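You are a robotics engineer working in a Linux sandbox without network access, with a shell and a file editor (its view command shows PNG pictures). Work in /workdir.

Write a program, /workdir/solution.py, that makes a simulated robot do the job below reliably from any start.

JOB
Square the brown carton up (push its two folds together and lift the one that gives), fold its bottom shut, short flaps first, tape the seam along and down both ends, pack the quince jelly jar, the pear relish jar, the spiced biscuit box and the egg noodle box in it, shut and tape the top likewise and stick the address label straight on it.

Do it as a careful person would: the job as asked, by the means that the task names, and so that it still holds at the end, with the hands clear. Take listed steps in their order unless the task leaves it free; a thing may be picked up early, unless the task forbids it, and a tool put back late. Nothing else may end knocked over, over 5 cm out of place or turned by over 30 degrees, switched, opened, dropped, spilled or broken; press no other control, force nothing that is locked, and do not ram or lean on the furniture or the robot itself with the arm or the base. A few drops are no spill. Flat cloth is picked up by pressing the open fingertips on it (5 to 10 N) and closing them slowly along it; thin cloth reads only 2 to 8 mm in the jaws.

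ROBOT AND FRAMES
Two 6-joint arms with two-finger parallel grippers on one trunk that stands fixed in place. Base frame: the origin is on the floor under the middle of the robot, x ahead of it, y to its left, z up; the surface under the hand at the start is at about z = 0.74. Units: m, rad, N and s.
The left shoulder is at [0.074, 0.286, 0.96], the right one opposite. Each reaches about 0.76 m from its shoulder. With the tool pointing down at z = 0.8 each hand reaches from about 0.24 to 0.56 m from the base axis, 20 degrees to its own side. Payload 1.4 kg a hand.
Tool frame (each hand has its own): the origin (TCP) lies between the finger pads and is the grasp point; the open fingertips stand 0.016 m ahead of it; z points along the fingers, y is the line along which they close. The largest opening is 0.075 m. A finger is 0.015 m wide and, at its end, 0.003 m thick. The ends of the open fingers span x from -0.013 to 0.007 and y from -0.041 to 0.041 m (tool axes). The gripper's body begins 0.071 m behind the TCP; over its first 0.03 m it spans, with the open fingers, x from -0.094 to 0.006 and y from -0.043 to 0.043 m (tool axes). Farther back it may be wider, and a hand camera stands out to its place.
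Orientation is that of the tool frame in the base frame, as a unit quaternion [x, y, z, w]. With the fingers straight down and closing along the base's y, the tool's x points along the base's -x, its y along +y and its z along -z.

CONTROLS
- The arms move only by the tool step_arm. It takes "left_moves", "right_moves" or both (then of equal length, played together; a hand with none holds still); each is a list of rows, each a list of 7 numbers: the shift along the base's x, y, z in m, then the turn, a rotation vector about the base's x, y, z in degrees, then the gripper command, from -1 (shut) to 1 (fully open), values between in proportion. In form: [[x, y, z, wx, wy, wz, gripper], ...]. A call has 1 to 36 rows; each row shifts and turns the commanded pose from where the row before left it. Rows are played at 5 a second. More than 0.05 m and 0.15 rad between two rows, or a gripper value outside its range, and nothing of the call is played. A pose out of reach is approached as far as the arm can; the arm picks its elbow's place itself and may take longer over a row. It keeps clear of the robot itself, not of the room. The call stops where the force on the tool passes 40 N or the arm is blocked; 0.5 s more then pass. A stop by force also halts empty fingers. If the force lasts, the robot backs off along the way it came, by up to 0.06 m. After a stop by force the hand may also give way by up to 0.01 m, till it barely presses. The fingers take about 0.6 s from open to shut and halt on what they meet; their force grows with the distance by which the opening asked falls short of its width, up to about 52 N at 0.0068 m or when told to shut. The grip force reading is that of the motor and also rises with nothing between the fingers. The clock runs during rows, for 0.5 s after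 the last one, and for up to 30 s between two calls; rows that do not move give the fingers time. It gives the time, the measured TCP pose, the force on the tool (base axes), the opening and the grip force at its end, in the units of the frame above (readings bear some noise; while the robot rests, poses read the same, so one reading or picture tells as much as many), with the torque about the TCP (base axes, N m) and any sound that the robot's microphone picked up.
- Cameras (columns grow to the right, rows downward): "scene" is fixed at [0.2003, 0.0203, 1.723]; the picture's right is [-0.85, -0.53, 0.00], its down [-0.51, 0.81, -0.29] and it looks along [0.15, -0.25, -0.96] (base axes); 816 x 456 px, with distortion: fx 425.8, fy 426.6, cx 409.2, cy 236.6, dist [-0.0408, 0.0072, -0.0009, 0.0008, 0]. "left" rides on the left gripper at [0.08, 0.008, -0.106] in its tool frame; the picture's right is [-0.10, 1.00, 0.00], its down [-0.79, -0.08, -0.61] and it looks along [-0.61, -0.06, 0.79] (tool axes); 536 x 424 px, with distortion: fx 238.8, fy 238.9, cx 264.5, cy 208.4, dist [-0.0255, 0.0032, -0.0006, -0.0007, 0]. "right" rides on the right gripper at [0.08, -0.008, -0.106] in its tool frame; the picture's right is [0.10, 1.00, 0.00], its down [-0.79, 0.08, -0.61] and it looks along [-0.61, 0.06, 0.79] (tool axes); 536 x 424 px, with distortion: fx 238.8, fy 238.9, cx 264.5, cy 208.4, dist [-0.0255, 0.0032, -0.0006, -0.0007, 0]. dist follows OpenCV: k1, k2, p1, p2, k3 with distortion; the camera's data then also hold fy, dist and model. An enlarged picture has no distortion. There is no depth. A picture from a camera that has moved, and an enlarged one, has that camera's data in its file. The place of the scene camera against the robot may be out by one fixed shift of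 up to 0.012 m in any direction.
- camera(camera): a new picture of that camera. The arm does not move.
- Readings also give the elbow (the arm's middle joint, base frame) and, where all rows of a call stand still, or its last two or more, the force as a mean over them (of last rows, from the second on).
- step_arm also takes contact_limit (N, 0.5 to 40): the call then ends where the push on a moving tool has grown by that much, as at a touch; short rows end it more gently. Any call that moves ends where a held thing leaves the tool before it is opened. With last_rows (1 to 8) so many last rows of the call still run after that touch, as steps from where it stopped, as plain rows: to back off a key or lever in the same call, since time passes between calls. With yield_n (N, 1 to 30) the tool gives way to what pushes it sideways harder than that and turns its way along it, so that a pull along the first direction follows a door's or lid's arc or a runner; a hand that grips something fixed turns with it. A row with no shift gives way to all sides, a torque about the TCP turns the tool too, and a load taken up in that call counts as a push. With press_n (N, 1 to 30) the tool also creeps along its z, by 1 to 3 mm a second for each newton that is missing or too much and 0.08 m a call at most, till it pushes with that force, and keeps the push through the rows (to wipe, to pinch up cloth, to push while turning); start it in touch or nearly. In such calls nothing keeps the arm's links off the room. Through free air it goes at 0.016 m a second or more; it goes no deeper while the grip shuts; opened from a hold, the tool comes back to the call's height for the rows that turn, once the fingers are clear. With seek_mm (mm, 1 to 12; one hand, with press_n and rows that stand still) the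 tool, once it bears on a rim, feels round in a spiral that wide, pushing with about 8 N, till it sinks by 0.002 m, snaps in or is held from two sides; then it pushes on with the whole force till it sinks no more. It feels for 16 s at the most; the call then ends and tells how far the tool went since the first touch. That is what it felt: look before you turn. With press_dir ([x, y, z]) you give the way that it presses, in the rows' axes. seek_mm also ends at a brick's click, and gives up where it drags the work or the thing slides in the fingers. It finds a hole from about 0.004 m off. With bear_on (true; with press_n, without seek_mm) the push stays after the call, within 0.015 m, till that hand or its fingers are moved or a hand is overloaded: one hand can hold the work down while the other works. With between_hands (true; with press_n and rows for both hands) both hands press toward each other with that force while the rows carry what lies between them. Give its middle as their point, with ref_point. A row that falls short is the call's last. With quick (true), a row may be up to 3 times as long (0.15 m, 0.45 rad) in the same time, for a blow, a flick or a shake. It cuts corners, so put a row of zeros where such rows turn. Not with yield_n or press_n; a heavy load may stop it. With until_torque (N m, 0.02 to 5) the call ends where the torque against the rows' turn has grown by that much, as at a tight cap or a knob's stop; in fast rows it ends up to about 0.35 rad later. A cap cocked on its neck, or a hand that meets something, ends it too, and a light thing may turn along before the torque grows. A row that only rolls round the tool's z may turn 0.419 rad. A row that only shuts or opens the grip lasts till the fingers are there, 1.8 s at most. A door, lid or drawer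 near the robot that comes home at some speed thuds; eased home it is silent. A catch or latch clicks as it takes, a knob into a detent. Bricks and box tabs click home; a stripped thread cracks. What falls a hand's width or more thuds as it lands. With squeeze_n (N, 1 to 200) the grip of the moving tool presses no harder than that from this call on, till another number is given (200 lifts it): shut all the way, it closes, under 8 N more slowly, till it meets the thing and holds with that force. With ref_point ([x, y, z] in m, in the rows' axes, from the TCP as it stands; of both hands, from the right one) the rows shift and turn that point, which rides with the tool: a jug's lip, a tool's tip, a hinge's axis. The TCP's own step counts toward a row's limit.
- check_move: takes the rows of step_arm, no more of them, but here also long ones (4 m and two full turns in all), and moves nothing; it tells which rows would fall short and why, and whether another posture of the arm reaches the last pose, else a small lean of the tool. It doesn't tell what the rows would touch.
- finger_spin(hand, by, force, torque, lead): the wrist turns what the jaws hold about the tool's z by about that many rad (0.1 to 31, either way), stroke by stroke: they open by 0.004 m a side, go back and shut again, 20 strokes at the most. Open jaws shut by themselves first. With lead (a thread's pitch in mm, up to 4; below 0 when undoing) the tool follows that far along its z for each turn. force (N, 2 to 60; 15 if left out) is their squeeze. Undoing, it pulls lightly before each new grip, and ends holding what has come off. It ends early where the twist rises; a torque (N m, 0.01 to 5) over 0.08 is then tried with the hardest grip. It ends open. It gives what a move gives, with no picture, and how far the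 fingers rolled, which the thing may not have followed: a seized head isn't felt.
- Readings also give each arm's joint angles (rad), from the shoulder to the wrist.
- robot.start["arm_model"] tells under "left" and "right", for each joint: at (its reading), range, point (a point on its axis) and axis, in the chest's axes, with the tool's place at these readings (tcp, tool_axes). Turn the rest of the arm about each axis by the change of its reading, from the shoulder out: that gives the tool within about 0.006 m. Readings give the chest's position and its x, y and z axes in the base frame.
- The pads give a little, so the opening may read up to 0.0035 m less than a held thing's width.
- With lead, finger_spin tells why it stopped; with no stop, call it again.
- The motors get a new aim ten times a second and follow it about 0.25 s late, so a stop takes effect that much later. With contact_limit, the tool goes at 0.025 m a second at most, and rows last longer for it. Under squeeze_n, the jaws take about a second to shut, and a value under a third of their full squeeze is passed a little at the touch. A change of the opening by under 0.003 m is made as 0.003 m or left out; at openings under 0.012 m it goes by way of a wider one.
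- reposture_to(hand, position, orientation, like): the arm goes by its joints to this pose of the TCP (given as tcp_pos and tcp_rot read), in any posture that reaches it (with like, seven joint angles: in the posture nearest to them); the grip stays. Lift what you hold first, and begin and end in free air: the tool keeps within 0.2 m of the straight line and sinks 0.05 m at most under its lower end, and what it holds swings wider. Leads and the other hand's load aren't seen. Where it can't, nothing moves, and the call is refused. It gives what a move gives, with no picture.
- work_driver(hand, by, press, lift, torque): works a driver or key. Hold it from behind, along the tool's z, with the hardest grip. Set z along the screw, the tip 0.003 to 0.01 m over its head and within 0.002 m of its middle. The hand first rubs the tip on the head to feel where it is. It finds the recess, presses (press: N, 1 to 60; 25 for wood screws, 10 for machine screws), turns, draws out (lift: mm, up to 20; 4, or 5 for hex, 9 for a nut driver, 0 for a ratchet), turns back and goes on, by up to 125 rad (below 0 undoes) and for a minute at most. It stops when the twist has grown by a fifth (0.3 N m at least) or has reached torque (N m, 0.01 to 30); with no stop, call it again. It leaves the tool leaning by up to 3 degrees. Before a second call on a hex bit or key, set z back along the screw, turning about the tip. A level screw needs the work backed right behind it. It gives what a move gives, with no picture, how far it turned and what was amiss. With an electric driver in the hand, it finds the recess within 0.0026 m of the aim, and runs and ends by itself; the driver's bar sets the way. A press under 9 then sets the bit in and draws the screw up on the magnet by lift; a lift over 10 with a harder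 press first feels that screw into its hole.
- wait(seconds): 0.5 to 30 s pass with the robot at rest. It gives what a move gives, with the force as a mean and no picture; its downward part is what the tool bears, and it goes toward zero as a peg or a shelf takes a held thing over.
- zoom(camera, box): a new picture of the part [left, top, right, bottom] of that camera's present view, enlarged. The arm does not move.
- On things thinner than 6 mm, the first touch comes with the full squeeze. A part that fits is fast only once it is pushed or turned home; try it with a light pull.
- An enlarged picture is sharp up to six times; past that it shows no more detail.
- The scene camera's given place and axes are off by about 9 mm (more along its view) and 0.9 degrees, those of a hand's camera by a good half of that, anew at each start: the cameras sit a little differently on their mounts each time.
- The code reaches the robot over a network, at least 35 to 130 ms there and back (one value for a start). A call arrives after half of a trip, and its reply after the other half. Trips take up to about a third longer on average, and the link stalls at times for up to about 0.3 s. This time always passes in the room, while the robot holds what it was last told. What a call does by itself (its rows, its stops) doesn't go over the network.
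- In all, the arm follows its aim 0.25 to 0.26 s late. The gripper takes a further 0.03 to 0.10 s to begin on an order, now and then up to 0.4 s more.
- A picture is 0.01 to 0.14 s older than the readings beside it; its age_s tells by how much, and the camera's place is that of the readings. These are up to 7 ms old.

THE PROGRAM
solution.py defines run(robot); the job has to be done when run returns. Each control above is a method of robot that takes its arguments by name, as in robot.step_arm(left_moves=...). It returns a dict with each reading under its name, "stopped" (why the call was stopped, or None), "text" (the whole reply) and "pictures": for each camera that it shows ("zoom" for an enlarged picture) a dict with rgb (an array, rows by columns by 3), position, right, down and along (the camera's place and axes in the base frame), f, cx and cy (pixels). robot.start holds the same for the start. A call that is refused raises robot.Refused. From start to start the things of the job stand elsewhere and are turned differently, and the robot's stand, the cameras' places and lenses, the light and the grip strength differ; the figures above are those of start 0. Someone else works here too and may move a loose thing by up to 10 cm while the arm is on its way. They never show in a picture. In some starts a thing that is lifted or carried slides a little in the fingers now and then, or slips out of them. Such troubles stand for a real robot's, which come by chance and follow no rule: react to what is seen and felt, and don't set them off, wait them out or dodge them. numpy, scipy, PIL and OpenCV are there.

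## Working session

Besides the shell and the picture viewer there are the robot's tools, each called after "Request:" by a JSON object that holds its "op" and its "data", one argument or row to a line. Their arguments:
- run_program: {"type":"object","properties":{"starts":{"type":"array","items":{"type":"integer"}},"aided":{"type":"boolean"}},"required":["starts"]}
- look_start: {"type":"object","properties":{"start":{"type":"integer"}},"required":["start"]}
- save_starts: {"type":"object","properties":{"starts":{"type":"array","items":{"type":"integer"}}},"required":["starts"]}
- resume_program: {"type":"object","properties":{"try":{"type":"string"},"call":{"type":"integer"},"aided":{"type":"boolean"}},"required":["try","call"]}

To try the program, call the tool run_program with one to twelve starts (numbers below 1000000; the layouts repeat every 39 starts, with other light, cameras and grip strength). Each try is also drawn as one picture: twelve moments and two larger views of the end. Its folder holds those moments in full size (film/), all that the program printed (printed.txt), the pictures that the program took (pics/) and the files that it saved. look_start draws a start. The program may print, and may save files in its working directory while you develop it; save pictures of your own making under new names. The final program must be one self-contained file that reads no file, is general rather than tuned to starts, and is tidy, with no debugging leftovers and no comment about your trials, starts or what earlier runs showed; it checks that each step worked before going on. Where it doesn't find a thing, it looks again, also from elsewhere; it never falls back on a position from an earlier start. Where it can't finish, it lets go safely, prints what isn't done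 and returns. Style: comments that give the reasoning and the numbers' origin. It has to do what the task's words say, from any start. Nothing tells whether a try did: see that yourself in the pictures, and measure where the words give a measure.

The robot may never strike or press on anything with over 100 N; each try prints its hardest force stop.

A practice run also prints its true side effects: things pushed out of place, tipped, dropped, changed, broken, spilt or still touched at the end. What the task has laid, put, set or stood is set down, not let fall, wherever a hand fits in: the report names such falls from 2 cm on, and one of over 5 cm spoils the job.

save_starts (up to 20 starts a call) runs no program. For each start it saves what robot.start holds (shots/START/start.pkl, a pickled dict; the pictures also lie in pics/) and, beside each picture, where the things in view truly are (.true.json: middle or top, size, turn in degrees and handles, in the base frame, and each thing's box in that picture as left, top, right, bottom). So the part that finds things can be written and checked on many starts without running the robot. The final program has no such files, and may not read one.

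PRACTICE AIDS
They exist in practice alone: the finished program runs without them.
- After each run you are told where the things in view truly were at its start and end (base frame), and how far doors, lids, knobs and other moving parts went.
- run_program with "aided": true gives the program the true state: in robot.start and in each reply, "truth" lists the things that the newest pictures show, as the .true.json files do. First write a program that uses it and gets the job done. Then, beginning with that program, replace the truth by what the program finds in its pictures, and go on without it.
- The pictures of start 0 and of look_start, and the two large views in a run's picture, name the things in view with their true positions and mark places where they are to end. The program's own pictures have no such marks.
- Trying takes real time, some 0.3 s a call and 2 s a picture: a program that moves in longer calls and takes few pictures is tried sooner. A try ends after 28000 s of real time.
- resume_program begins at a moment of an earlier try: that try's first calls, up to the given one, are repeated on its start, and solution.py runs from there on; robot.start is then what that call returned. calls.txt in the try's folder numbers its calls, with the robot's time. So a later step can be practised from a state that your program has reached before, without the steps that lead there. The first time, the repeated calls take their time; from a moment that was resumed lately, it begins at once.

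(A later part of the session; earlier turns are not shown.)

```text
truly, at the start (base frame, m): brown carton middle [0.522, -0.212, 0.742], turned -67.0 degrees; quince jelly jar middle [0.372, 0.089, 0.782], turned -90.0 degrees; brown carton inside top [0.481, -0.229, 0.811], turned -67.0 degrees; pear relish jar middle [0.372, -0.007, 0.782], turned -90.0 degrees; spiced biscuit box middle [0.457, 0.094, 0.776], turned -90.0 degrees; egg noodle box middle [0.458, -0.016, 0.781], turned -89.0 degrees; address label middle [0.577, 0.043, 0.823], turned -89.0 degrees; brown carton left bottom flap middle [0.436, -0.218, 0.748], turned to 0.0 degrees (shut 90.0, open 0.0); brown carton front bottom flap middle [0.443, -0.245, 0.742], turned to 0.0 degrees (shut 90.0, open 0.0); brown carton left wall middle [0.511, -0.186, 0.748], turned to 2.0 degrees (shut 90.0, open 0.0); brown carton back bottom flap middle [0.497, -0.369, 0.75], turned to 0.0 degrees (shut 90.0, open 0.0); brown carton right bottom flap middle [0.511, -0.393, 0.744], turned to -0.0 degrees (shut 90.0, open 0.0); brown carton back wall middle [0.575, -0.335, 0.75], turned to 178.0 degrees (shut 90.0, open 0.0); brown carton left top flap middle [0.585, -0.154, 0.748], turned to 0.0 degrees (shut 90.0, open 0.0); brown carton front top flap middle [0.6, -0.178, 0.742], turned to 0.0 degrees (shut 90.0, open 0.0); brown carton back top flap middle [0.653, -0.302, 0.75], turned to 0.0 degrees (shut 90.0, open 0.0)
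truly, at the end (base frame, m): brown carton middle [0.504, -0.216, 0.792], turned -91.0 degrees; address label middle [0.577, 0.044, 0.823], turned -89.0 degrees; brown carton right top flap middle [0.432, -0.279, 0.839], turned to 89.9 degrees (shut 90.0, open 0.0); brown carton right wall middle [0.432, -0.314, 0.792], turned to 88.2 degrees (shut 90.0, open 0.0); brown carton back top flap middle [0.399, -0.218, 0.843], turned to 90.2 degrees (shut 90.0, open 0.0); brown carton back wall middle [0.365, -0.218, 0.792], turned to 91.8 degrees (shut 90.0, open 0.0); brown carton front top flap middle [0.469, -0.216, 0.843], turned to 90.2 degrees (shut 90.0, open 0.0); brown carton left top flap middle [0.436, -0.155, 0.839], turned to 89.9 degrees (shut 90.0, open 0.0)
truly, parts that move: brown carton left bottom flap turns from 90 (shut) to 0 (open) degrees: 0 at the start, -1.2 to 97.5 on the way, 89.6 at the end; brown carton front bottom flap turns from 90 (shut) to 0 (open) degrees: 0 at the start, -0.4 to 90.3 on the way, 90 at the end; brown carton left wall turns from 90 (shut) to 0 (open) degrees: 2 at the start, 2 to 135 on the way, 88.2 at the end; brown carton back bottom flap turns from 90 (shut) to 0 (open) degrees: 0 at the start, -4.5 to 90.3 on the way, 90 at the end; brown carton right bottom flap turns from 90 (shut) to 0 (open) degrees: -0 at the start, -4.3 to 96.7 on the way, 89.7 at the end; brown carton back wall turns from 90 (shut) to 0 (open) degrees: 178 at the start, 45 to 178 on the way, 91.8 at the end; brown carton left top flap turns from 90 (shut) to 0 (open) degrees: 0 at the start, -2.4 to 97.7 on the way, 89.9 at the end; brown carton front top flap turns from 90 (shut) to 0 (open) degrees: 0 at the start, -0.5 to 90.3 on the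 way, 90.2 at the end
tape_end: stopped in row 8 (right hand): the held thing left the tool; the commanded pose is now the measured one
tape_end: the right hand has no room to work
tape_end: the right hand has no room to work
tape_end: the right hand has no room to work
tape_end: the right hand has no room to work
tape_end: the right hand has no room to work
Not done: tape its top; put the tape gun back; stick the label on; take the hands away

start 204: the program ran to its end; ended at 2096 s after 1309 calls; force stops 0; side effects: none; picture: runs/057_start204/film.png
truly, at the start (base frame, m): quince jelly jar middle [0.353, 0.123, 0.782], turned -86.0 degrees; brown carton inside top [0.435, -0.151, 0.811], turned -112.0 degrees; pear relish jar middle [0.36, 0.027, 0.782], turned -86.0 degrees; spiced biscuit box middle [0.437, 0.133, 0.776], turned -86.0 degrees; egg noodle box middle [0.446, 0.024, 0.781], turned -86.0 degrees; address label middle [0.561, 0.091, 0.823], turned -86.0 degrees; brown carton front bottom flap middle [0.398, -0.136, 0.742], turned to 0.0 degrees (shut 90.0, open 0.0); brown carton back bottom flap middle [0.347, -0.261, 0.75], turned to 0.0 degrees (shut 90.0, open 0.0); brown carton left bottom flap middle [0.412, -0.112, 0.748], turned to 0.0 degrees (shut 90.0, open 0.0); brown carton left wall middle [0.487, -0.143, 0.748], turned to 2.0 degrees (shut 90.0, open 0.0); brown carton back wall middle [0.426, -0.293, 0.75], turned to 178.0 degrees (shut 90.0, open 0.0); brown carton left top flap middle [0.562, -0.173, 0.748], turned to 0.0 degrees (shut 90.0, open 0.0); brown carton front top flap middle [0.556, -0.2, 0.742], turned to 0.0 degrees (shut 90.0, open 0.0); brown carton back top flap middle [0.505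, -0.325, 0.75], turned to 0.0 degrees (shut 90.0, open 0.0); parts board middle [0.486, 0.085, 0.744], turned -86.0 degrees; label feeder middle [0.587, 0.093, 0.785], turned -86.0 degrees
truly, at the end (base frame, m): brown carton middle [0.484, -0.177, 0.792], turned -89.0 degrees; pear relish jar middle [0.376, -0.139, 0.781], turned -84.0 degrees; address label middle [0.411, -0.18, 0.845], turned -180.0 degrees; brown carton right top flap middle [0.414, -0.243, 0.839], turned to 89.8 degrees (shut 90.0, open 0.0); brown carton right wall middle [0.416, -0.278, 0.792], turned to 87.7 degrees (shut 90.0, open 0.0); blue tape gun middle [0.476, -0.539, 0.777], turned -2.0 degrees; brown carton back top flap middle [0.38, -0.184, 0.843], turned to 90.2 degrees (shut 90.0, open 0.0); parts board middle [0.48, -0.536, 0.744], turned -90.0 degrees; brown carton back wall middle [0.345, -0.185, 0.792], turned to 92.3 degrees (shut 90.0, open 0.0); brown carton front top flap middle [0.449, -0.178, 0.843], turned to 90.2 degrees (shut 90.0, open 0.0)
truly, parts that move: brown carton front bottom flap turns from 90 (shut) to 0 (open) degrees: 0 at the start, -1.3 to 90.3 on the way, 90 at the end; brown carton back bottom flap turns from 90 (shut) to 0 (open) degrees: 0 at the start, -2.1 to 90.3 on the way, 90 at the end; brown carton left bottom flap turns from 90 (shut) to 0 (open) degrees: 0 at the start, 0 to 97.3 on the way, 89.6 at the end; brown carton left wall turns from 90 (shut) to 0 (open) degrees: 2 at the start, 2 to 135 on the way, 87.7 at the end; brown carton back wall turns from 90 (shut) to 0 (open) degrees: 178 at the start, 45 to 178 on the way, 92.3 at the end; brown carton left top flap turns from 90 (shut) to 0 (open) degrees: 0 at the start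, -3.3 to 93.5 on the way, 89.8 at the end; brown carton front top flap turns from 90 (shut) to 0 (open) degrees: 0 at the start, -0.5 to 90.3 on the way, 90.2 at the end; brown carton back top flap turns from 90 (shut) to 0 (open) degrees: 0 at the start, -0.5 to 90.3 on the way, 90.2 at the end
tape_end: stopped in row 5 (right hand): the held thing left the tool; the commanded pose is now the measured one
pack_next: stopped in row 6 (left hand): the held thing left the tool; the commanded pose is now the measured one
tape_end: stopped in row 2 (left hand): the held thing left the tool; the commanded pose is now the measured one
tape_end: stopped in row 5 (right hand): the held thing left the tool; the commanded pose is now the measured one
The job is done.

start 205: the program ran to its end; ended at 1781 s after 1078 calls; force stops 0; side effects: none; picture: runs/057_start205/film.png
truly, at the start (base frame, m): brown carton middle [0.47, -0.051, 0.742], turned -87.0 degrees; quince jelly jar middle [0.367, 0.218, 0.782], turned -89.0 degrees; brown carton inside top [0.426, -0.053, 0.811], turned -87.0 degrees; pear relish jar middle [0.368, 0.122, 0.782], turned -89.0 degrees; spiced biscuit box middle [0.452, 0.223, 0.776], turned -89.0 degrees; egg noodle box middle [0.453, 0.113, 0.781], turned -89.0 degrees; address label middle [0.573, 0.172, 0.823], turned -89.0 degrees; brown carton front bottom flap middle [0.385, -0.055, 0.742], turned to 0.0 degrees (shut 90.0, open 0.0); brown carton back bottom flap middle [0.392, -0.19, 0.75], turned to 0.0 degrees (shut 90.0, open 0.0); brown carton left bottom flap middle [0.388, -0.027, 0.748], turned to 0.0 degrees (shut 90.0, open 0.0); brown carton left wall middle [0.469, -0.023, 0.748], turned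 to 2.0 degrees (shut 90.0, open 0.0); brown carton back wall middle [0.477, -0.186, 0.75], turned to 178.0 degrees (shut 90.0, open 0.0); parts board middle [0.498, 0.172, 0.744], turned -89.0 degrees; brown carton left top flap middle [0.55, -0.019, 0.748], turned to 0.0 degrees (shut 90.0, open 0.0); brown carton front top flap middle [0.555, -0.047, 0.742], turned to 0.0 degrees (shut 90.0, open 0.0); brown carton back top flap middle [0.562, -0.181, 0.75], turned to 0.0 degrees (shut 90.0, open 0.0)
truly, at the end (base frame, m): brown carton middle [0.486, -0.17, 0.792], turned -94.0 degrees; pear relish jar middle [0.379, -0.096, 0.781], turned -136.0 degrees; address label middle [0.416, -0.169, 0.845], turned 177.0 degrees; brown carton right top flap middle [0.412, -0.227, 0.839], turned to 89.8 degrees (shut 90.0, open 0.0); brown carton right wall middle [0.409, -0.261, 0.792], turned to 90.2 degrees (shut 90.0, open 0.0); blue tape gun middle [0.478, -0.371, 0.777], turned 2.0 degrees; parts board middle [0.482, -0.375, 0.744], turned -87.0 degrees; brown carton back top flap middle [0.382, -0.162, 0.843], turned to 90.1 degrees (shut 90.0, open 0.0); brown carton back wall middle [0.348, -0.159, 0.792], turned to 89.8 degrees (shut 90.0, open 0.0)
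truly, parts that move: brown carton front bottom flap turns from 90 (shut) to 0 (open) degrees: 0 at the start, -3 to 90.3 on the way, 90 at the end; brown carton back bottom flap turns from 90 (shut) to 0 (open) degrees: 0 at the start, -2.7 to 90.3 on the way, 90 at the end; brown carton left bottom flap turns from 90 (shut) to 0 (open) degrees: 0 at the start, 0 to 93.5 on the way, 89.6 at the end; brown carton left wall turns from 90 (shut) to 0 (open) degrees: 2 at the start, 2 to 135 on the way, 90.2 at the end; brown carton back wall turns from 90 (shut) to 0 (open) degrees: 178 at the start, 45 to 178 on the way, 89.8 at the end; brown carton left top flap turns from 90 (shut) to 0 (open) degrees: 0 at the start, -1.9 to 93.2 on the way, 89.8 at the end; brown carton front top flap turns from 90 (shut) to 0 (open) degrees: 0 at the start, -4.1 to 90.3 on the way, 90.1 at the end; brown carton back top flap turns from 90 (shut) to 0 (open) degrees: 0 at the start, -0.7 to 90.3 on the way, 90.1 at the end
The job is done.

start 206: the program ran to its end; ended at 1708 s after 1040 calls; force stops 0; side effects: none; picture: runs/057_start206/film.png
truly, at the start (base frame, m): brown carton middle [0.353, -0.291, 0.742], turned -66.0 degrees; quince jelly jar middle [0.517, -0.029, 0.782], turned 101.0 degrees; brown carton inside top [0.312, -0.309, 0.811], turned -66.0 degrees; pear relish jar middle [0.499, 0.065, 0.782], turned 101.0 degrees; spiced biscuit box middle [0.435, -0.05, 0.776], turned 101.0 degrees; egg noodle box middle [0.413, 0.058, 0.781], turned 101.0 degrees; address label middle [0.307, -0.021, 0.823], turned 101.0 degrees; brown carton left bottom flap middle [0.267, -0.299, 0.748], turned to 0.0 degrees (shut 90.0,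 open 0.0); brown carton front bottom flap middle [0.275, -0.326, 0.742], turned to 0.0 degrees (shut 90.0, open 0.0); brown carton left wall middle [0.342, -0.266, 0.748], turned to 2.0 degrees (shut 90.0, open 0.0); brown carton left top flap middle [0.416, -0.233, 0.748], turned to 0.0 degrees (shut 90.0, open 0.0); brown carton back bottom flap middle [0.329, -0.449, 0.75], turned to 0.0 degrees (shut 90.0, open 0.0); brown carton front top flap middle [0.431, -0.257, 0.742], turned to 0.0 degrees (shut 90.0, open 0.0); brown carton back wall middle [0.407, -0.415, 0.75], turned to 178.0 degrees (shut 90.0, open 0.0); label feeder middle [0.281, -0.026, 0.785], turned 101.0 degrees; brown carton back top flap middle [0.485, -0.381, 0.75], turned to 0.0 degrees (shut 90.0, open 0.0)
truly, at the end (base frame, m): brown carton middle [0.476, -0.266, 0.792], turned -97.0 degrees; address label middle [0.399, -0.268, 0.845], turned 176.0 degrees; brown carton right top flap middle [0.4, -0.32, 0.839], turned to 89.7 degrees (shut 90.0, open 0.0); brown carton right wall middle [0.396, -0.354, 0.792], turned to 89.3 degrees (shut 90.0, open 0.0); blue tape gun middle [0.378, -0.671, 0.777], turned 16.0 degrees; brown carton back top flap middle [0.372, -0.255, 0.843], turned to 90.1 degrees (shut 90.0, open 0.0); parts board middle [0.379, -0.659, 0.744], turned -72.0 degrees; brown carton back wall middle [0.338, -0.251, 0.792], turned to 90.7 degrees (shut 90.0, open 0.0); brown carton front top flap middle [0.442, -0.262, 0.843], turned to 90.1 degrees (shut 90.0, open 0.0); brown carton back bottom flap middle [0.372, -0.255, 0.742], turned to 90.0 degrees (shut 90.0, open 0.0); brown carton left top flap middle [0.415, -0.196, 0.839], turned to 89.7 degrees (shut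 90.0, open 0.0)
truly, parts that move: brown carton left bottom flap turns from 90 (shut) to 0 (open) degrees: 0 at the start, -0.1 to 94.3 on the way, 89.6 at the end; brown carton front bottom flap turns from 90 (shut) to 0 (open) degrees: 0 at the start, -1 to 90.3 on the way, 90 at the end; brown carton left wall turns from 90 (shut) to 0 (open) degrees: 2 at the start, 2 to 135 on the way, 89.3 at the end; brown carton left top flap turns from 90 (shut) to 0 (open) degrees: 0 at the start, -2.2 to 93.3 on the way, 89.7 at the end; brown carton back bottom flap turns from 90 (shut) to 0 (open) degrees: 0 at the start, -0.6 to 90.2 on the way, 90 at the end; brown carton front top flap turns from 90 (shut) to 0 (open) degrees: 0 at the start, -1.7 to 90.3 on the way, 90.1 at the end; brown carton back wall turns from 90 (shut) to 0 (open) degrees: 178 at the start, 45 to 178 on the way, 90.7 at the end; brown carton back top flap turns from 90 (shut) to 0 (open) degrees: 0 at the start, -0.6 to 90.2 on the way, 90.1 at the end
open_carton: a pose was out of reach
The job is done.

start 207: the program ran to its end; ended at 1767 s after 1049 calls; force stops 0; side effects: none; picture: runs/057_start207/film.png
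truly, at the start (base frame, m): brown carton middle [0.477, -0.068, 0.742], turned -101.0 degrees; quince jelly jar middle [0.314, 0.223, 0.782], turned -93.0 degrees; brown carton inside top [0.433, -0.059, 0.811], turned -101.0 degrees; pear relish jar middle [0.308, 0.127, 0.782], turned -93.0 degrees; spiced biscuit box middle [0.399, 0.222, 0.776], turned -93.0 degrees; egg noodle box middle [0.392, 0.112, 0.781], turned -93.0 degrees; address label middle [0.515, 0.163, 0.823], turned -93.0 degrees; parts board middle [0.441, 0.167, 0.744], turned -93.0 degrees; brown carton front bottom flap middle [0.394, -0.052, 0.742], turned to 0.0 degrees (shut 90.0, open 0.0); brown carton left bottom flap middle [0.403, -0.025, 0.748], turned to 0.0 degrees (shut 90.0, open 0.0); brown carton back bottom flap middle [0.368, -0.184, 0.75], turned to 0.0 degrees (shut 90.0, open 0.0); label feeder middle [0.541, 0.161, 0.785], turned -93.0 degrees; brown carton left wall middle [0.482, -0.041, 0.748], turned to 2.0 degrees (shut 90.0, open 0.0); brown carton back wall middle [0.451, -0.2, 0.75], turned to 178.0 degrees (shut 90.0, open 0.0); brown carton left top flap middle [0.562, -0.056, 0.748], turned to 0.0 degrees (shut 90.0, open 0.0); brown carton front top flap middle [0.561, -0.084, 0.742], turned to 0.0 degrees (shut 90.0, open 0.0)
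truly, at the end (base frame, m): brown carton middle [0.478, -0.161, 0.792], turned -91.0 degrees; pear relish jar middle [0.37, -0.12, 0.781], turned -53.0 degrees; address label middle [0.407, -0.158, 0.845], turned 179.0 degrees; blue tape gun middle [0.435, -0.433, 0.777], turned 16.0 degrees; parts board middle [0.435, -0.434, 0.744], turned -74.0 degrees; brown carton right top flap middle [0.408, -0.222, 0.839], turned to 89.8 degrees (shut 90.0, open 0.0); brown carton right wall middle [0.407, -0.257, 0.792], turned to 89.7 degrees (shut 90.0, open 0.0); brown carton back top flap middle [0.374, -0.16, 0.843], turned to 90.1 degrees (shut 90.0, open 0.0); brown carton back wall middle [0.34, -0.159, 0.792], turned to 90.3 degrees (shut 90.0, open 0.0)
truly, parts that move: brown carton front bottom flap turns from 90 (shut) to 0 (open) degrees: 0 at the start, -1 to 90.3 on the way, 90 at the end; brown carton left bottom flap turns from 90 (shut) to 0 (open) degrees: 0 at the start, 0 to 96.3 on the way, 89.6 at the end; brown carton back bottom flap turns from 90 (shut) to 0 (open) degrees: 0 at the start, -1.8 to 90.3 on the way, 90 at the end; brown carton left wall turns from 90 (shut) to 0 (open) degrees: 2 at the start, 2 to 135 on the way, 89.7 at the end; brown carton back wall turns from 90 (shut) to 0 (open) degrees: 178 at the start, 45 to 178 on the way, 90.3 at the end; brown carton left top flap turns from 90 (shut) to 0 (open) degrees: 0 at the start, -1.5 to 94.5 on the way, 89.8 at the end; brown carton front top flap turns from 90 (shut) to 0 (open) degrees: 0 at the start, -0.4 to 90.3 on the way, 90.1 at the end; brown carton back top flap turns from 90 (shut) to 0 (open) degrees: 0 at the start, -0.7 to 90.3 on the way, 90.1 at the end
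The job is done.

start 208: the program ran to its end; ended at 1785 s after 1077 calls; force stops 0; side effects: none; picture: runs/057_start208/film.png
truly, at the start (base frame, m): brown carton middle [0.51, -0.109, 0.742], turned -105.0 degrees; quince jelly jar middle [0.352, 0.172, 0.782], turned -86.0 degrees; brown carton inside top [0.467, -0.097, 0.811], turned -105.0 degrees; pear relish jar middle [0.358, 0.077, 0.782], turned -86.0 degrees; spiced biscuit box middle [0.436, 0.182, 0.776], turned -86.0 degrees; egg noodle box middle [0.443, 0.072, 0.781], turned -86.0 degrees; address label middle [0.559, 0.137, 0.823], turned -86.0 degrees; parts board middle [0.484, 0.133, 0.744], turned -86.0 degrees; brown carton back bottom flap middle [0.394, -0.217, 0.75], turned to 0.0 degrees (shut 90.0, open 0.0); brown carton front bottom flap middle [0.428, -0.087, 0.742], turned to 0.0 degrees (shut 90.0, open 0.0); brown carton left bottom flap middle [0.439, -0.061, 0.748], turned to 0.0 degrees (shut 90.0, open 0.0); label feeder middle [0.585, 0.139, 0.785], turned -86.0 degrees; brown carton back wall middle [0.476, -0.239, 0.75], turned to 178.0 degrees (shut 90.0, open 0.0); brown carton left wall middle [0.518, -0.082, 0.748], turned to 2.0 degrees (shut 90.0, open 0.0); brown carton back top flap middle [0.558, -0.261, 0.75], turned to 0.0 degrees (shut 90.0, open 0.0); brown carton left top flap middle [0.596, -0.103, 0.748], turned to 0.0 degrees (shut 90.0, open 0.0)
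truly, at the end (base frame, m): brown carton middle [0.501, -0.172, 0.792], turned -86.0 degrees; pear relish jar middle [0.393, -0.138, 0.781], turned -83.0 degrees; address label middle [0.431, -0.181, 0.845], turned -175.0 degrees; brown carton right top flap middle [0.436, -0.241, 0.839], turned to 89.9 degrees (shut 90.0, open 0.0); blue tape gun middle [0.475, -0.475, 0.777], turned 9.0 degrees; brown carton right wall middle [0.439, -0.275, 0.792], turned to 88.8 degrees (shut 90.0, open 0.0); parts board middle [0.476, -0.473, 0.744], turned -82.0 degrees; brown carton back top flap middle [0.397, -0.183, 0.843], turned to 90.2 degrees (shut 90.0, open 0.0); brown carton back wall middle [0.363, -0.185, 0.792], turned to 91.2 degrees (shut 90.0, open 0.0); brown carton front top flap middle [0.466, -0.175, 0.843], turned to 90.2 degrees (shut 90.0, open 0.0)
truly, parts that move: brown carton back bottom flap turns from 90 (shut) to 0 (open) degrees: 0 at the start, -2.2 to 90.3 on the way, 90 at the end; brown carton front bottom flap turns from 90 (shut) to 0 (open) degrees: 0 at the start, -2.1 to 90.3 on the way, 90 at the end; brown carton left bottom flap turns from 90 (shut) to 0 (open) degrees: 0 at the start, 0 to 94.2 on the way, 89.6 at the end; brown carton back wall turns from 90 (shut) to 0 (open) degrees: 178 at the start, 45 to 178 on the way, 91.2 at the end; brown carton left wall turns from 90 (shut) to 0 (open) degrees: 2 at the start, 2 to 135 on the way, 88.8 at the end; brown carton back top flap turns from 90 (shut) to 0 (open) degrees: 0 at the start, -0.5 to 90.3 on the way, 90.2 at the end; brown carton left top flap turns from 90 (shut) to 0 (open) degrees: 0 at the start, -2 to 93.1 on the way, 89.9 at the end; brown carton front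 top flap turns from 90 (shut) to 0 (open) degrees: 0 at the start, -1 to 90.3 on the way, 90.2 at the end
return_gun: stopped in row 3 (right hand): the held thing left the tool; the commanded pose is now the measured one
The job is done.

start 209: the program ran to its end; ended at 1785 s after 1065 calls; force stops 0; side effects: none; picture: runs/057_start209/film.png
truly, at the start (base frame, m): brown carton middle [0.505, -0.121, 0.742], turned -90.0 degrees; quince jelly jar middle [0.409, 0.175, 0.782], turned -94.0 degrees; brown carton inside top [0.461, -0.121, 0.811], turned -90.0 degrees; pear relish jar middle [0.402, 0.08, 0.782], turned -94.0 degrees; spiced biscuit box middle [0.494, 0.173, 0.776], turned -94.0 degrees; egg noodle box middle [0.486, 0.063, 0.781], turned -94.0 degrees; address label middle [0.61, 0.112, 0.823], turned -94.0 degrees; brown carton left bottom flap middle [0.424, -0.094, 0.748], turned to 0.0 degrees (shut 90.0, open 0.0); brown carton front bottom flap middle [0.42, -0.122, 0.742], turned to 0.0 degrees (shut 90.0, open 0.0); brown carton back bottom flap middle [0.421, -0.257, 0.75], turned to 0.0 degrees (shut 90.0, open 0.0); brown carton left wall middle [0.505, -0.094, 0.748], turned to 2.0 degrees (shut 90.0, open 0.0); brown carton back wall middle [0.506, -0.256, 0.75], turned to 178.0 degrees (shut 90.0, open 0.0); brown carton left top flap middle [0.586, -0.093, 0.748], turned to 0.0 degrees (shut 90.0, open 0.0); brown carton front top flap middle [0.59, -0.121, 0.742], turned to 0.0 degrees (shut 90.0, open 0.0); brown carton back top flap middle [0.591, -0.256, 0.75], turned to 0.0 degrees (shut 90.0, open 0.0); parts board middle [0.535, 0.118, 0.744], turned -94.0 degrees
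truly, at the end (base frame, m): brown carton middle [0.491, -0.17, 0.792], turned -90.0 degrees; pear relish jar middle [0.388, -0.13, 0.781], turned 56.0 degrees; address label middle [0.414, -0.177, 0.845], turned -179.0 degrees; brown carton right top flap middle [0.421, -0.233, 0.839], turned to 89.8 degrees (shut 90.0, open 0.0); brown carton right wall middle [0.421, -0.268, 0.792], turned to 88.8 degrees (shut 90.0, open 0.0); brown carton back top flap middle [0.387, -0.172, 0.843], turned to 90.2 degrees (shut 90.0, open 0.0); brown carton back wall middle [0.352, -0.172, 0.792], turned to 91.2 degrees (shut 90.0, open 0.0)
truly, parts that move: brown carton left bottom flap turns from 90 (shut) to 0 (open) degrees: 0 at the start, 0 to 93.9 on the way, 89.6 at the end; brown carton front bottom flap turns from 90 (shut) to 0 (open) degrees: 0 at the start, -1.3 to 90.3 on the way, 90 at the end; brown carton back bottom flap turns from 90 (shut) to 0 (open) degrees: 0 at the start, -3.7 to 90.3 on the way, 90 at the end; brown carton left wall turns from 90 (shut) to 0 (open) degrees: 2 at the start, 2 to 135 on the way, 88.8 at the end; brown carton back wall turns from 90 (shut) to 0 (open) degrees: 178 at the start, 45 to 178 on the way, 91.2 at the end; brown carton left top flap turns from 90 (shut) to 0 (open) degrees: 0 at the start, -1.8 to 92.3 on the way, 89.8 at the end; brown carton front top flap turns from 90 (shut) to 0 (open) degrees: 0 at the start, -1.4 to 90.3 on the way, 90.2 at the end; brown carton back top flap turns from 90 (shut) to 0 (open) degrees: 0 at the start, -0.6 to 90.3 on the way, 90.2 at the end
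The job is done.

start 210: the program ran to its end; ended at 1636 s after 1018 calls; force stops 0; side effects: none; picture: runs/057_start210/film.png
truly, at the start (base frame, m): brown carton middle [0.442, -0.267, 0.742], turned -87.0 degrees; quince jelly jar middle [0.368, 0.026, 0.782], turned -92.0 degrees; brown carton inside top [0.397, -0.269, 0.811], turned -87.0 degrees; pear relish jar middle [0.365, -0.07, 0.782], turned -92.0 degrees; spiced biscuit box middle [0.453, 0.027, 0.776], turned -92.0 degrees; egg noodle box middle [0.449, -0.083, 0.781], turned -92.0 degrees; address label middle [0.571, -0.029, 0.823], turned -92.0 degrees; brown carton front bottom flap middle [0.357, -0.271, 0.742], turned to 0.0 degrees (shut 90.0, open 0.0); brown carton left bottom flap middle [0.359, -0.243, 0.748], turned to 0.0 degrees (shut 90.0, open 0.0); brown carton back bottom flap middle [0.364, -0.406, 0.75], turned to 0.0 degrees (shut 90.0, open 0.0); brown carton left wall middle [0.44, -0.239, 0.748], turned to 2.0 degrees (shut 90.0, open 0.0); brown carton back wall middle [0.449, -0.401, 0.75], turned to 178.0 degrees (shut 90.0, open 0.0); brown carton left top flap middle [0.521, -0.235, 0.748], turned to 0.0 degrees (shut 90.0, open 0.0); brown carton front top flap middle [0.527, -0.262, 0.742], turned to 0.0 degrees (shut 90.0, open 0.0); brown carton back top flap middle [0.533, -0.397, 0.75], turned to 0.0 degrees (shut 90.0, open 0.0); blue tape gun middle [0.473, -0.591, 0.777], turned 11.0 degrees
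truly, at the end (base frame, m): brown carton middle [0.499, -0.272, 0.792], turned -89.0 degrees; quince jelly jar middle [0.39, -0.233, 0.781], turned 128.0 degrees; address label middle [0.433, -0.286, 0.845], turned -180.0 degrees; brown carton right top flap middle [0.431, -0.335, 0.839], turned to 89.9 degrees (shut 90.0, open 0.0); brown carton back top flap middle [0.395, -0.273, 0.843], turned to 90.2 degrees (shut 90.0, open 0.0); brown carton right wall middle [0.431, -0.369, 0.792], turned to 90.2 degrees (shut 90.0, open 0.0); brown carton back wall middle [0.361, -0.273, 0.792], turned to 89.8 degrees (shut 90.0, open 0.0); brown carton front top flap middle [0.465, -0.272, 0.843], turned to 90.2 degrees (shut 90.0, open 0.0); blue tape gun middle [0.468, -0.587, 0.777], turned 12.0 degrees; brown carton left top flap middle [0.429, -0.21, 0.839], turned to 89.9 degrees (shut 90.0, open 0.0); parts board middle [0.475, -0.591, 0.744], turned -79.0 degrees
truly, parts that move: brown carton front bottom flap turns from 90 (shut) to 0 (open) degrees: 0 at the start, -0.8 to 90.3 on the way, 90 at the end; brown carton left bottom flap turns from 90 (shut) to 0 (open) degrees: 0 at the start, 0 to 97.8 on the way, 89.6 at the end; brown carton back bottom flap turns from 90 (shut) to 0 (open) degrees: 0 at the start, -4.4 to 90.3 on the way, 90 at the end; brown carton left wall turns from 90 (shut) to 0 (open) degrees: 2 at the start, 2 to 135 on the way, 90.2 at the end; brown carton back wall turns from 90 (shut) to 0 (open) degrees: 178 at the start, 45 to 178 on the way, 89.8 at the end; brown carton left top flap turns from 90 (shut) to 0 (open) degrees: 0 at the start, -1.5 to 93.9 on the way, 89.9 at the end; brown carton front top flap turns from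 90 (shut) to 0 (open) degrees: 0 at the start, -0.7 to 90.3 on the way, 90.2 at the end; brown carton back top flap turns from 90 (shut) to 0 (open) degrees: 0 at the start, -0.5 to 90.4 on the way, 90.2 at the end
pack_next: stopped in row 6 (right hand): the held thing left the tool; the commanded pose is now the measured one
The job is done.

start 211: the program ran to its end; ended at 1719 s after 1044 calls; force stops 0; side effects: none; picture: runs/057_start211/film.png
truly, at the start (base frame, m): brown carton middle [0.532, -0.255, 0.742], turned -81.0 degrees; quince jelly jar middle [0.396, 0.017, 0.782], turned -90.0 degrees; brown carton inside top [0.488, -0.262, 0.811], turned -81.0 degrees; pear relish jar middle [0.396, -0.079, 0.782], turned -90.0 degrees; spiced biscuit box middle [0.481, 0.021, 0.776], turned -90.0 degrees; egg noodle box middle [0.481, -0.089, 0.781], turned -90.0 degrees; address label middle [0.601, -0.031, 0.823], turned -90.0 degrees; brown carton left bottom flap middle [0.448, -0.24, 0.748], turned to 0.0 degrees (shut 90.0, open 0.0); brown carton front bottom flap middle [0.448, -0.268, 0.742], turned to 0.0 degrees (shut 90.0, open 0.0); brown carton left wall middle [0.528, -0.228, 0.748], turned to 2.0 degrees (shut 90.0, open 0.0); brown carton back bottom flap middle [0.468, -0.401, 0.75], turned to 0.0 degrees (shut 90.0, open 0.0); brown carton back wall middle [0.552, -0.389, 0.75], turned to 178.0 degrees (shut 90.0, open 0.0); brown carton left top flap middle [0.608, -0.216, 0.748], turned to 0.0 degrees (shut 90.0, open 0.0); brown carton front top flap middle [0.616, -0.242, 0.742], turned to 0.0 degrees (shut 90.0, open 0.0); parts board middle [0.526, -0.031, 0.744], turned -90.0 degrees; brown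 carton back top flap middle [0.636, -0.376, 0.75], turned to 0.0 degrees (shut 90.0, open 0.0)
truly, at the end (base frame, m): brown carton middle [0.483, -0.291, 0.792], turned -91.0 degrees; pear relish jar middle [0.379, -0.246, 0.781], turned 129.0 degrees; address label middle [0.409, -0.295, 0.845], turned 179.0 degrees; brown carton right top flap middle [0.413, -0.351, 0.839], turned to 89.9 degrees (shut 90.0, open 0.0); brown carton back top flap middle [0.379, -0.287, 0.843], turned to 90.2 degrees (shut 90.0, open 0.0); brown carton right wall middle [0.411, -0.385, 0.792], turned to 90.6 degrees (shut 90.0, open 0.0); brown carton back wall middle [0.344, -0.286, 0.792], turned to 89.4 degrees (shut 90.0, open 0.0); brown carton front top flap middle [0.448, -0.29, 0.843], turned to 90.2 degrees (shut 90.0, open 0.0); brown carton left top flap middle [0.414, -0.226, 0.839], turned to 89.9 degrees (shut 90.0, open 0.0); blue tape gun middle [0.519, -0.588, 0.777], turned -2.0 degrees; parts board middle [0.525, -0.585, 0.744], turned -92.0 degrees; brown carton left wall middle [0.415, -0.192, 0.792], turned to 90.6 degrees (shut 90.0, open 0.0)
truly, parts that move: brown carton left bottom flap turns from 90 (shut) to 0 (open) degrees: 0 at the start, 0 to 96.2 on the way, 89.6 at the end; brown carton front bottom flap turns from 90 (shut) to 0 (open) degrees: 0 at the start, -1.3 to 90.4 on the way, 90 at the end; brown carton left wall turns from 90 (shut) to 0 (open) degrees: 2 at the start, 2 to 135 on the way, 90.6 at the end; brown carton back bottom flap turns from 90 (shut) to 0 (open) degrees: 0 at the start, -1.4 to 90.4 on the way, 90 at the end; brown carton back wall turns from 90 (shut) to 0 (open) degrees: 178 at the start, 45 to 178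 on the way, 89.4 at the end; brown carton left top flap turns from 90 (shut) to 0 (open) degrees: 0 at the start, -1.5 to 94.4 on the way, 89.9 at the end; brown carton front top flap turns from 90 (shut) to 0 (open) degrees: 0 at the start, -3.1 to 90.3 on the way, 90.2 at the end; brown carton back top flap turns from 90 (shut) to 0 (open) degrees: 0 at the start, -0.7 to 90.4 on the way, 90.2 at the end
return_gun: stopped in row 4 (right hand): the held thing left the tool; the commanded pose is now the measured one
The job is done.
```

```bash
cd /workdir; cmp solution.py /tmp/final_057.py && echo same; ls runs/057_start201 runs/057_start201/film; tail -5 runs/057_start201/calls.txt
```

```text
same
runs/057_start201:
calls.txt
film
film.png
pics
printed.txt
solution.py

runs/057_start201/film:
00_0s.png
01_38s.png
02_94s.png
03_142s.png
04_213s.png
05_300s.png
06_417s.png
07_588s.png
08_805s.png
09_940s.png
10_1101s.png
11_1265s.png
758 1259.5 s step_arm
759 1260.7 s step_arm
760 1262.4 s step_arm
761 1263.8 s step_arm
762 1265.2 s step_arm
```

View /workdir/runs/057_start201/film.png

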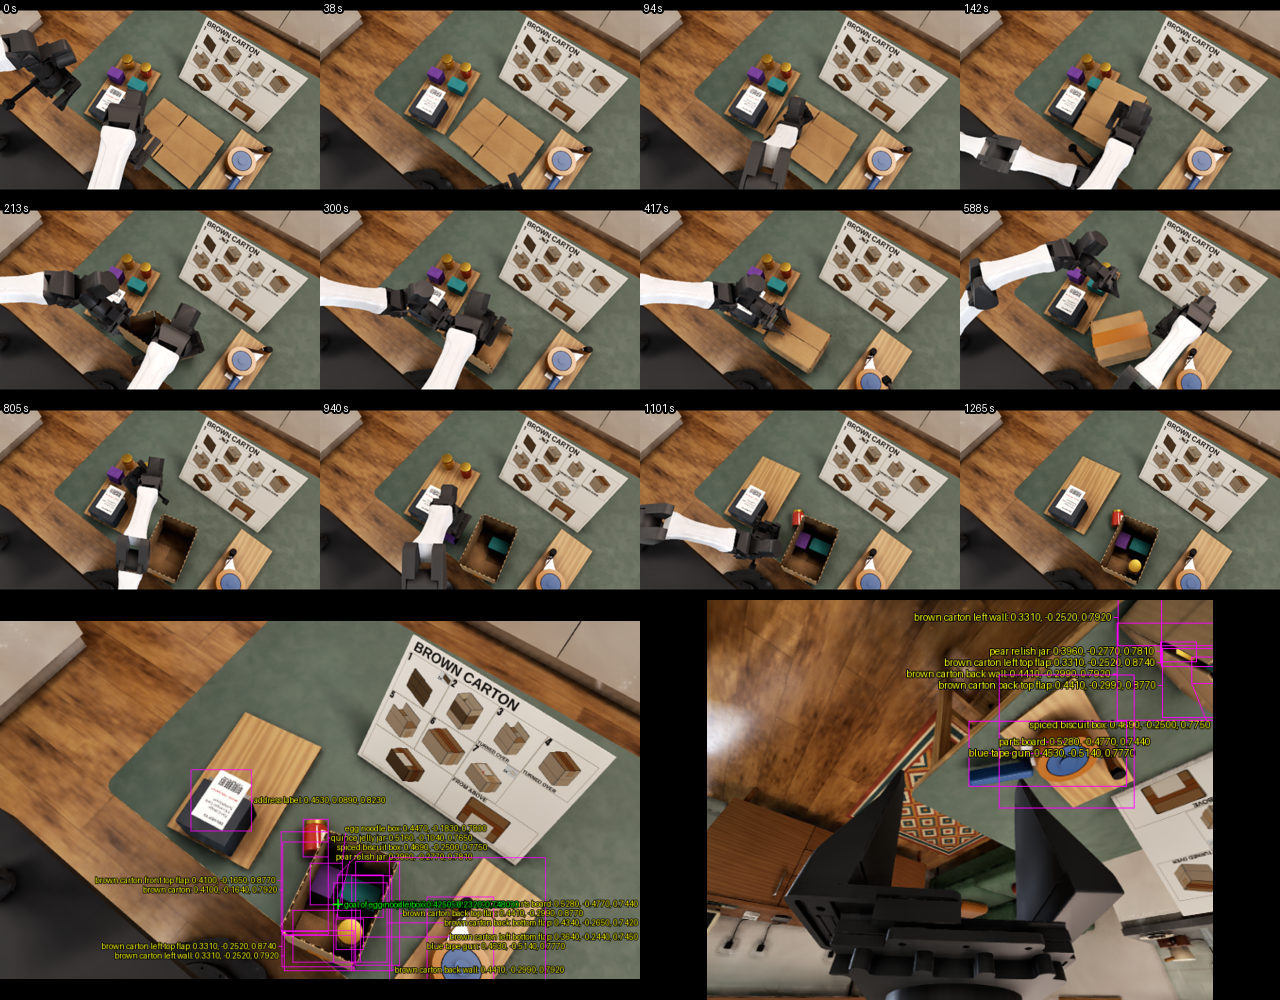

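View /workdir/runs/057_start203/film.png

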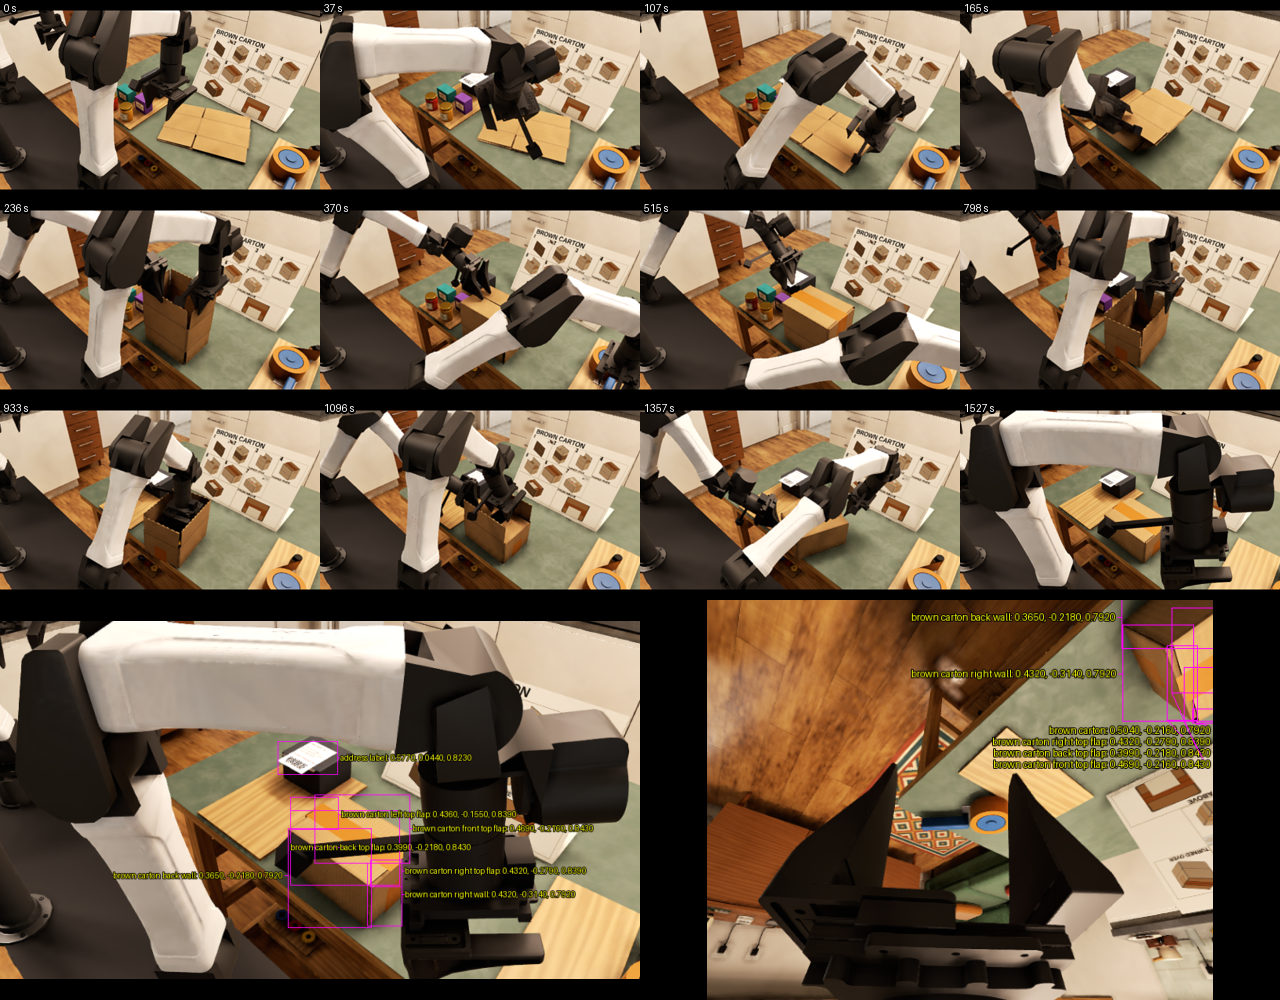

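```bash
cd /workdir; cat > tools/ends.py <<'EOF'
import sys,glob,cv2,numpy as np
run=sys.argv[1]; t=[]
for d in sorted(glob.glob(f'/workdir/runs/{run}_start*')):
    n=d.split('start')[1]
    if len(sys.argv)>2 and n not in sys.argv[2:]: continue
    im=cv2.imread(sorted(glob.glob(d+'/film/*.png'))[-1]); im=cv2.resize(im,(600,335),interpolation=cv2.INTER_AREA); cv2.putText(im,n,(5,22),0,0.8,(0,255,255),2); t.append(im)
while len(t)%3: t.append(t[0]*0)
cv2.imwrite('/workdir/view/m.png',np.vstack([np.hstack(t[i:i+3]) for i in range(0,len(t),3)]))
EOF
python3 tools/ends.py 057
```

```text
(no output)
```

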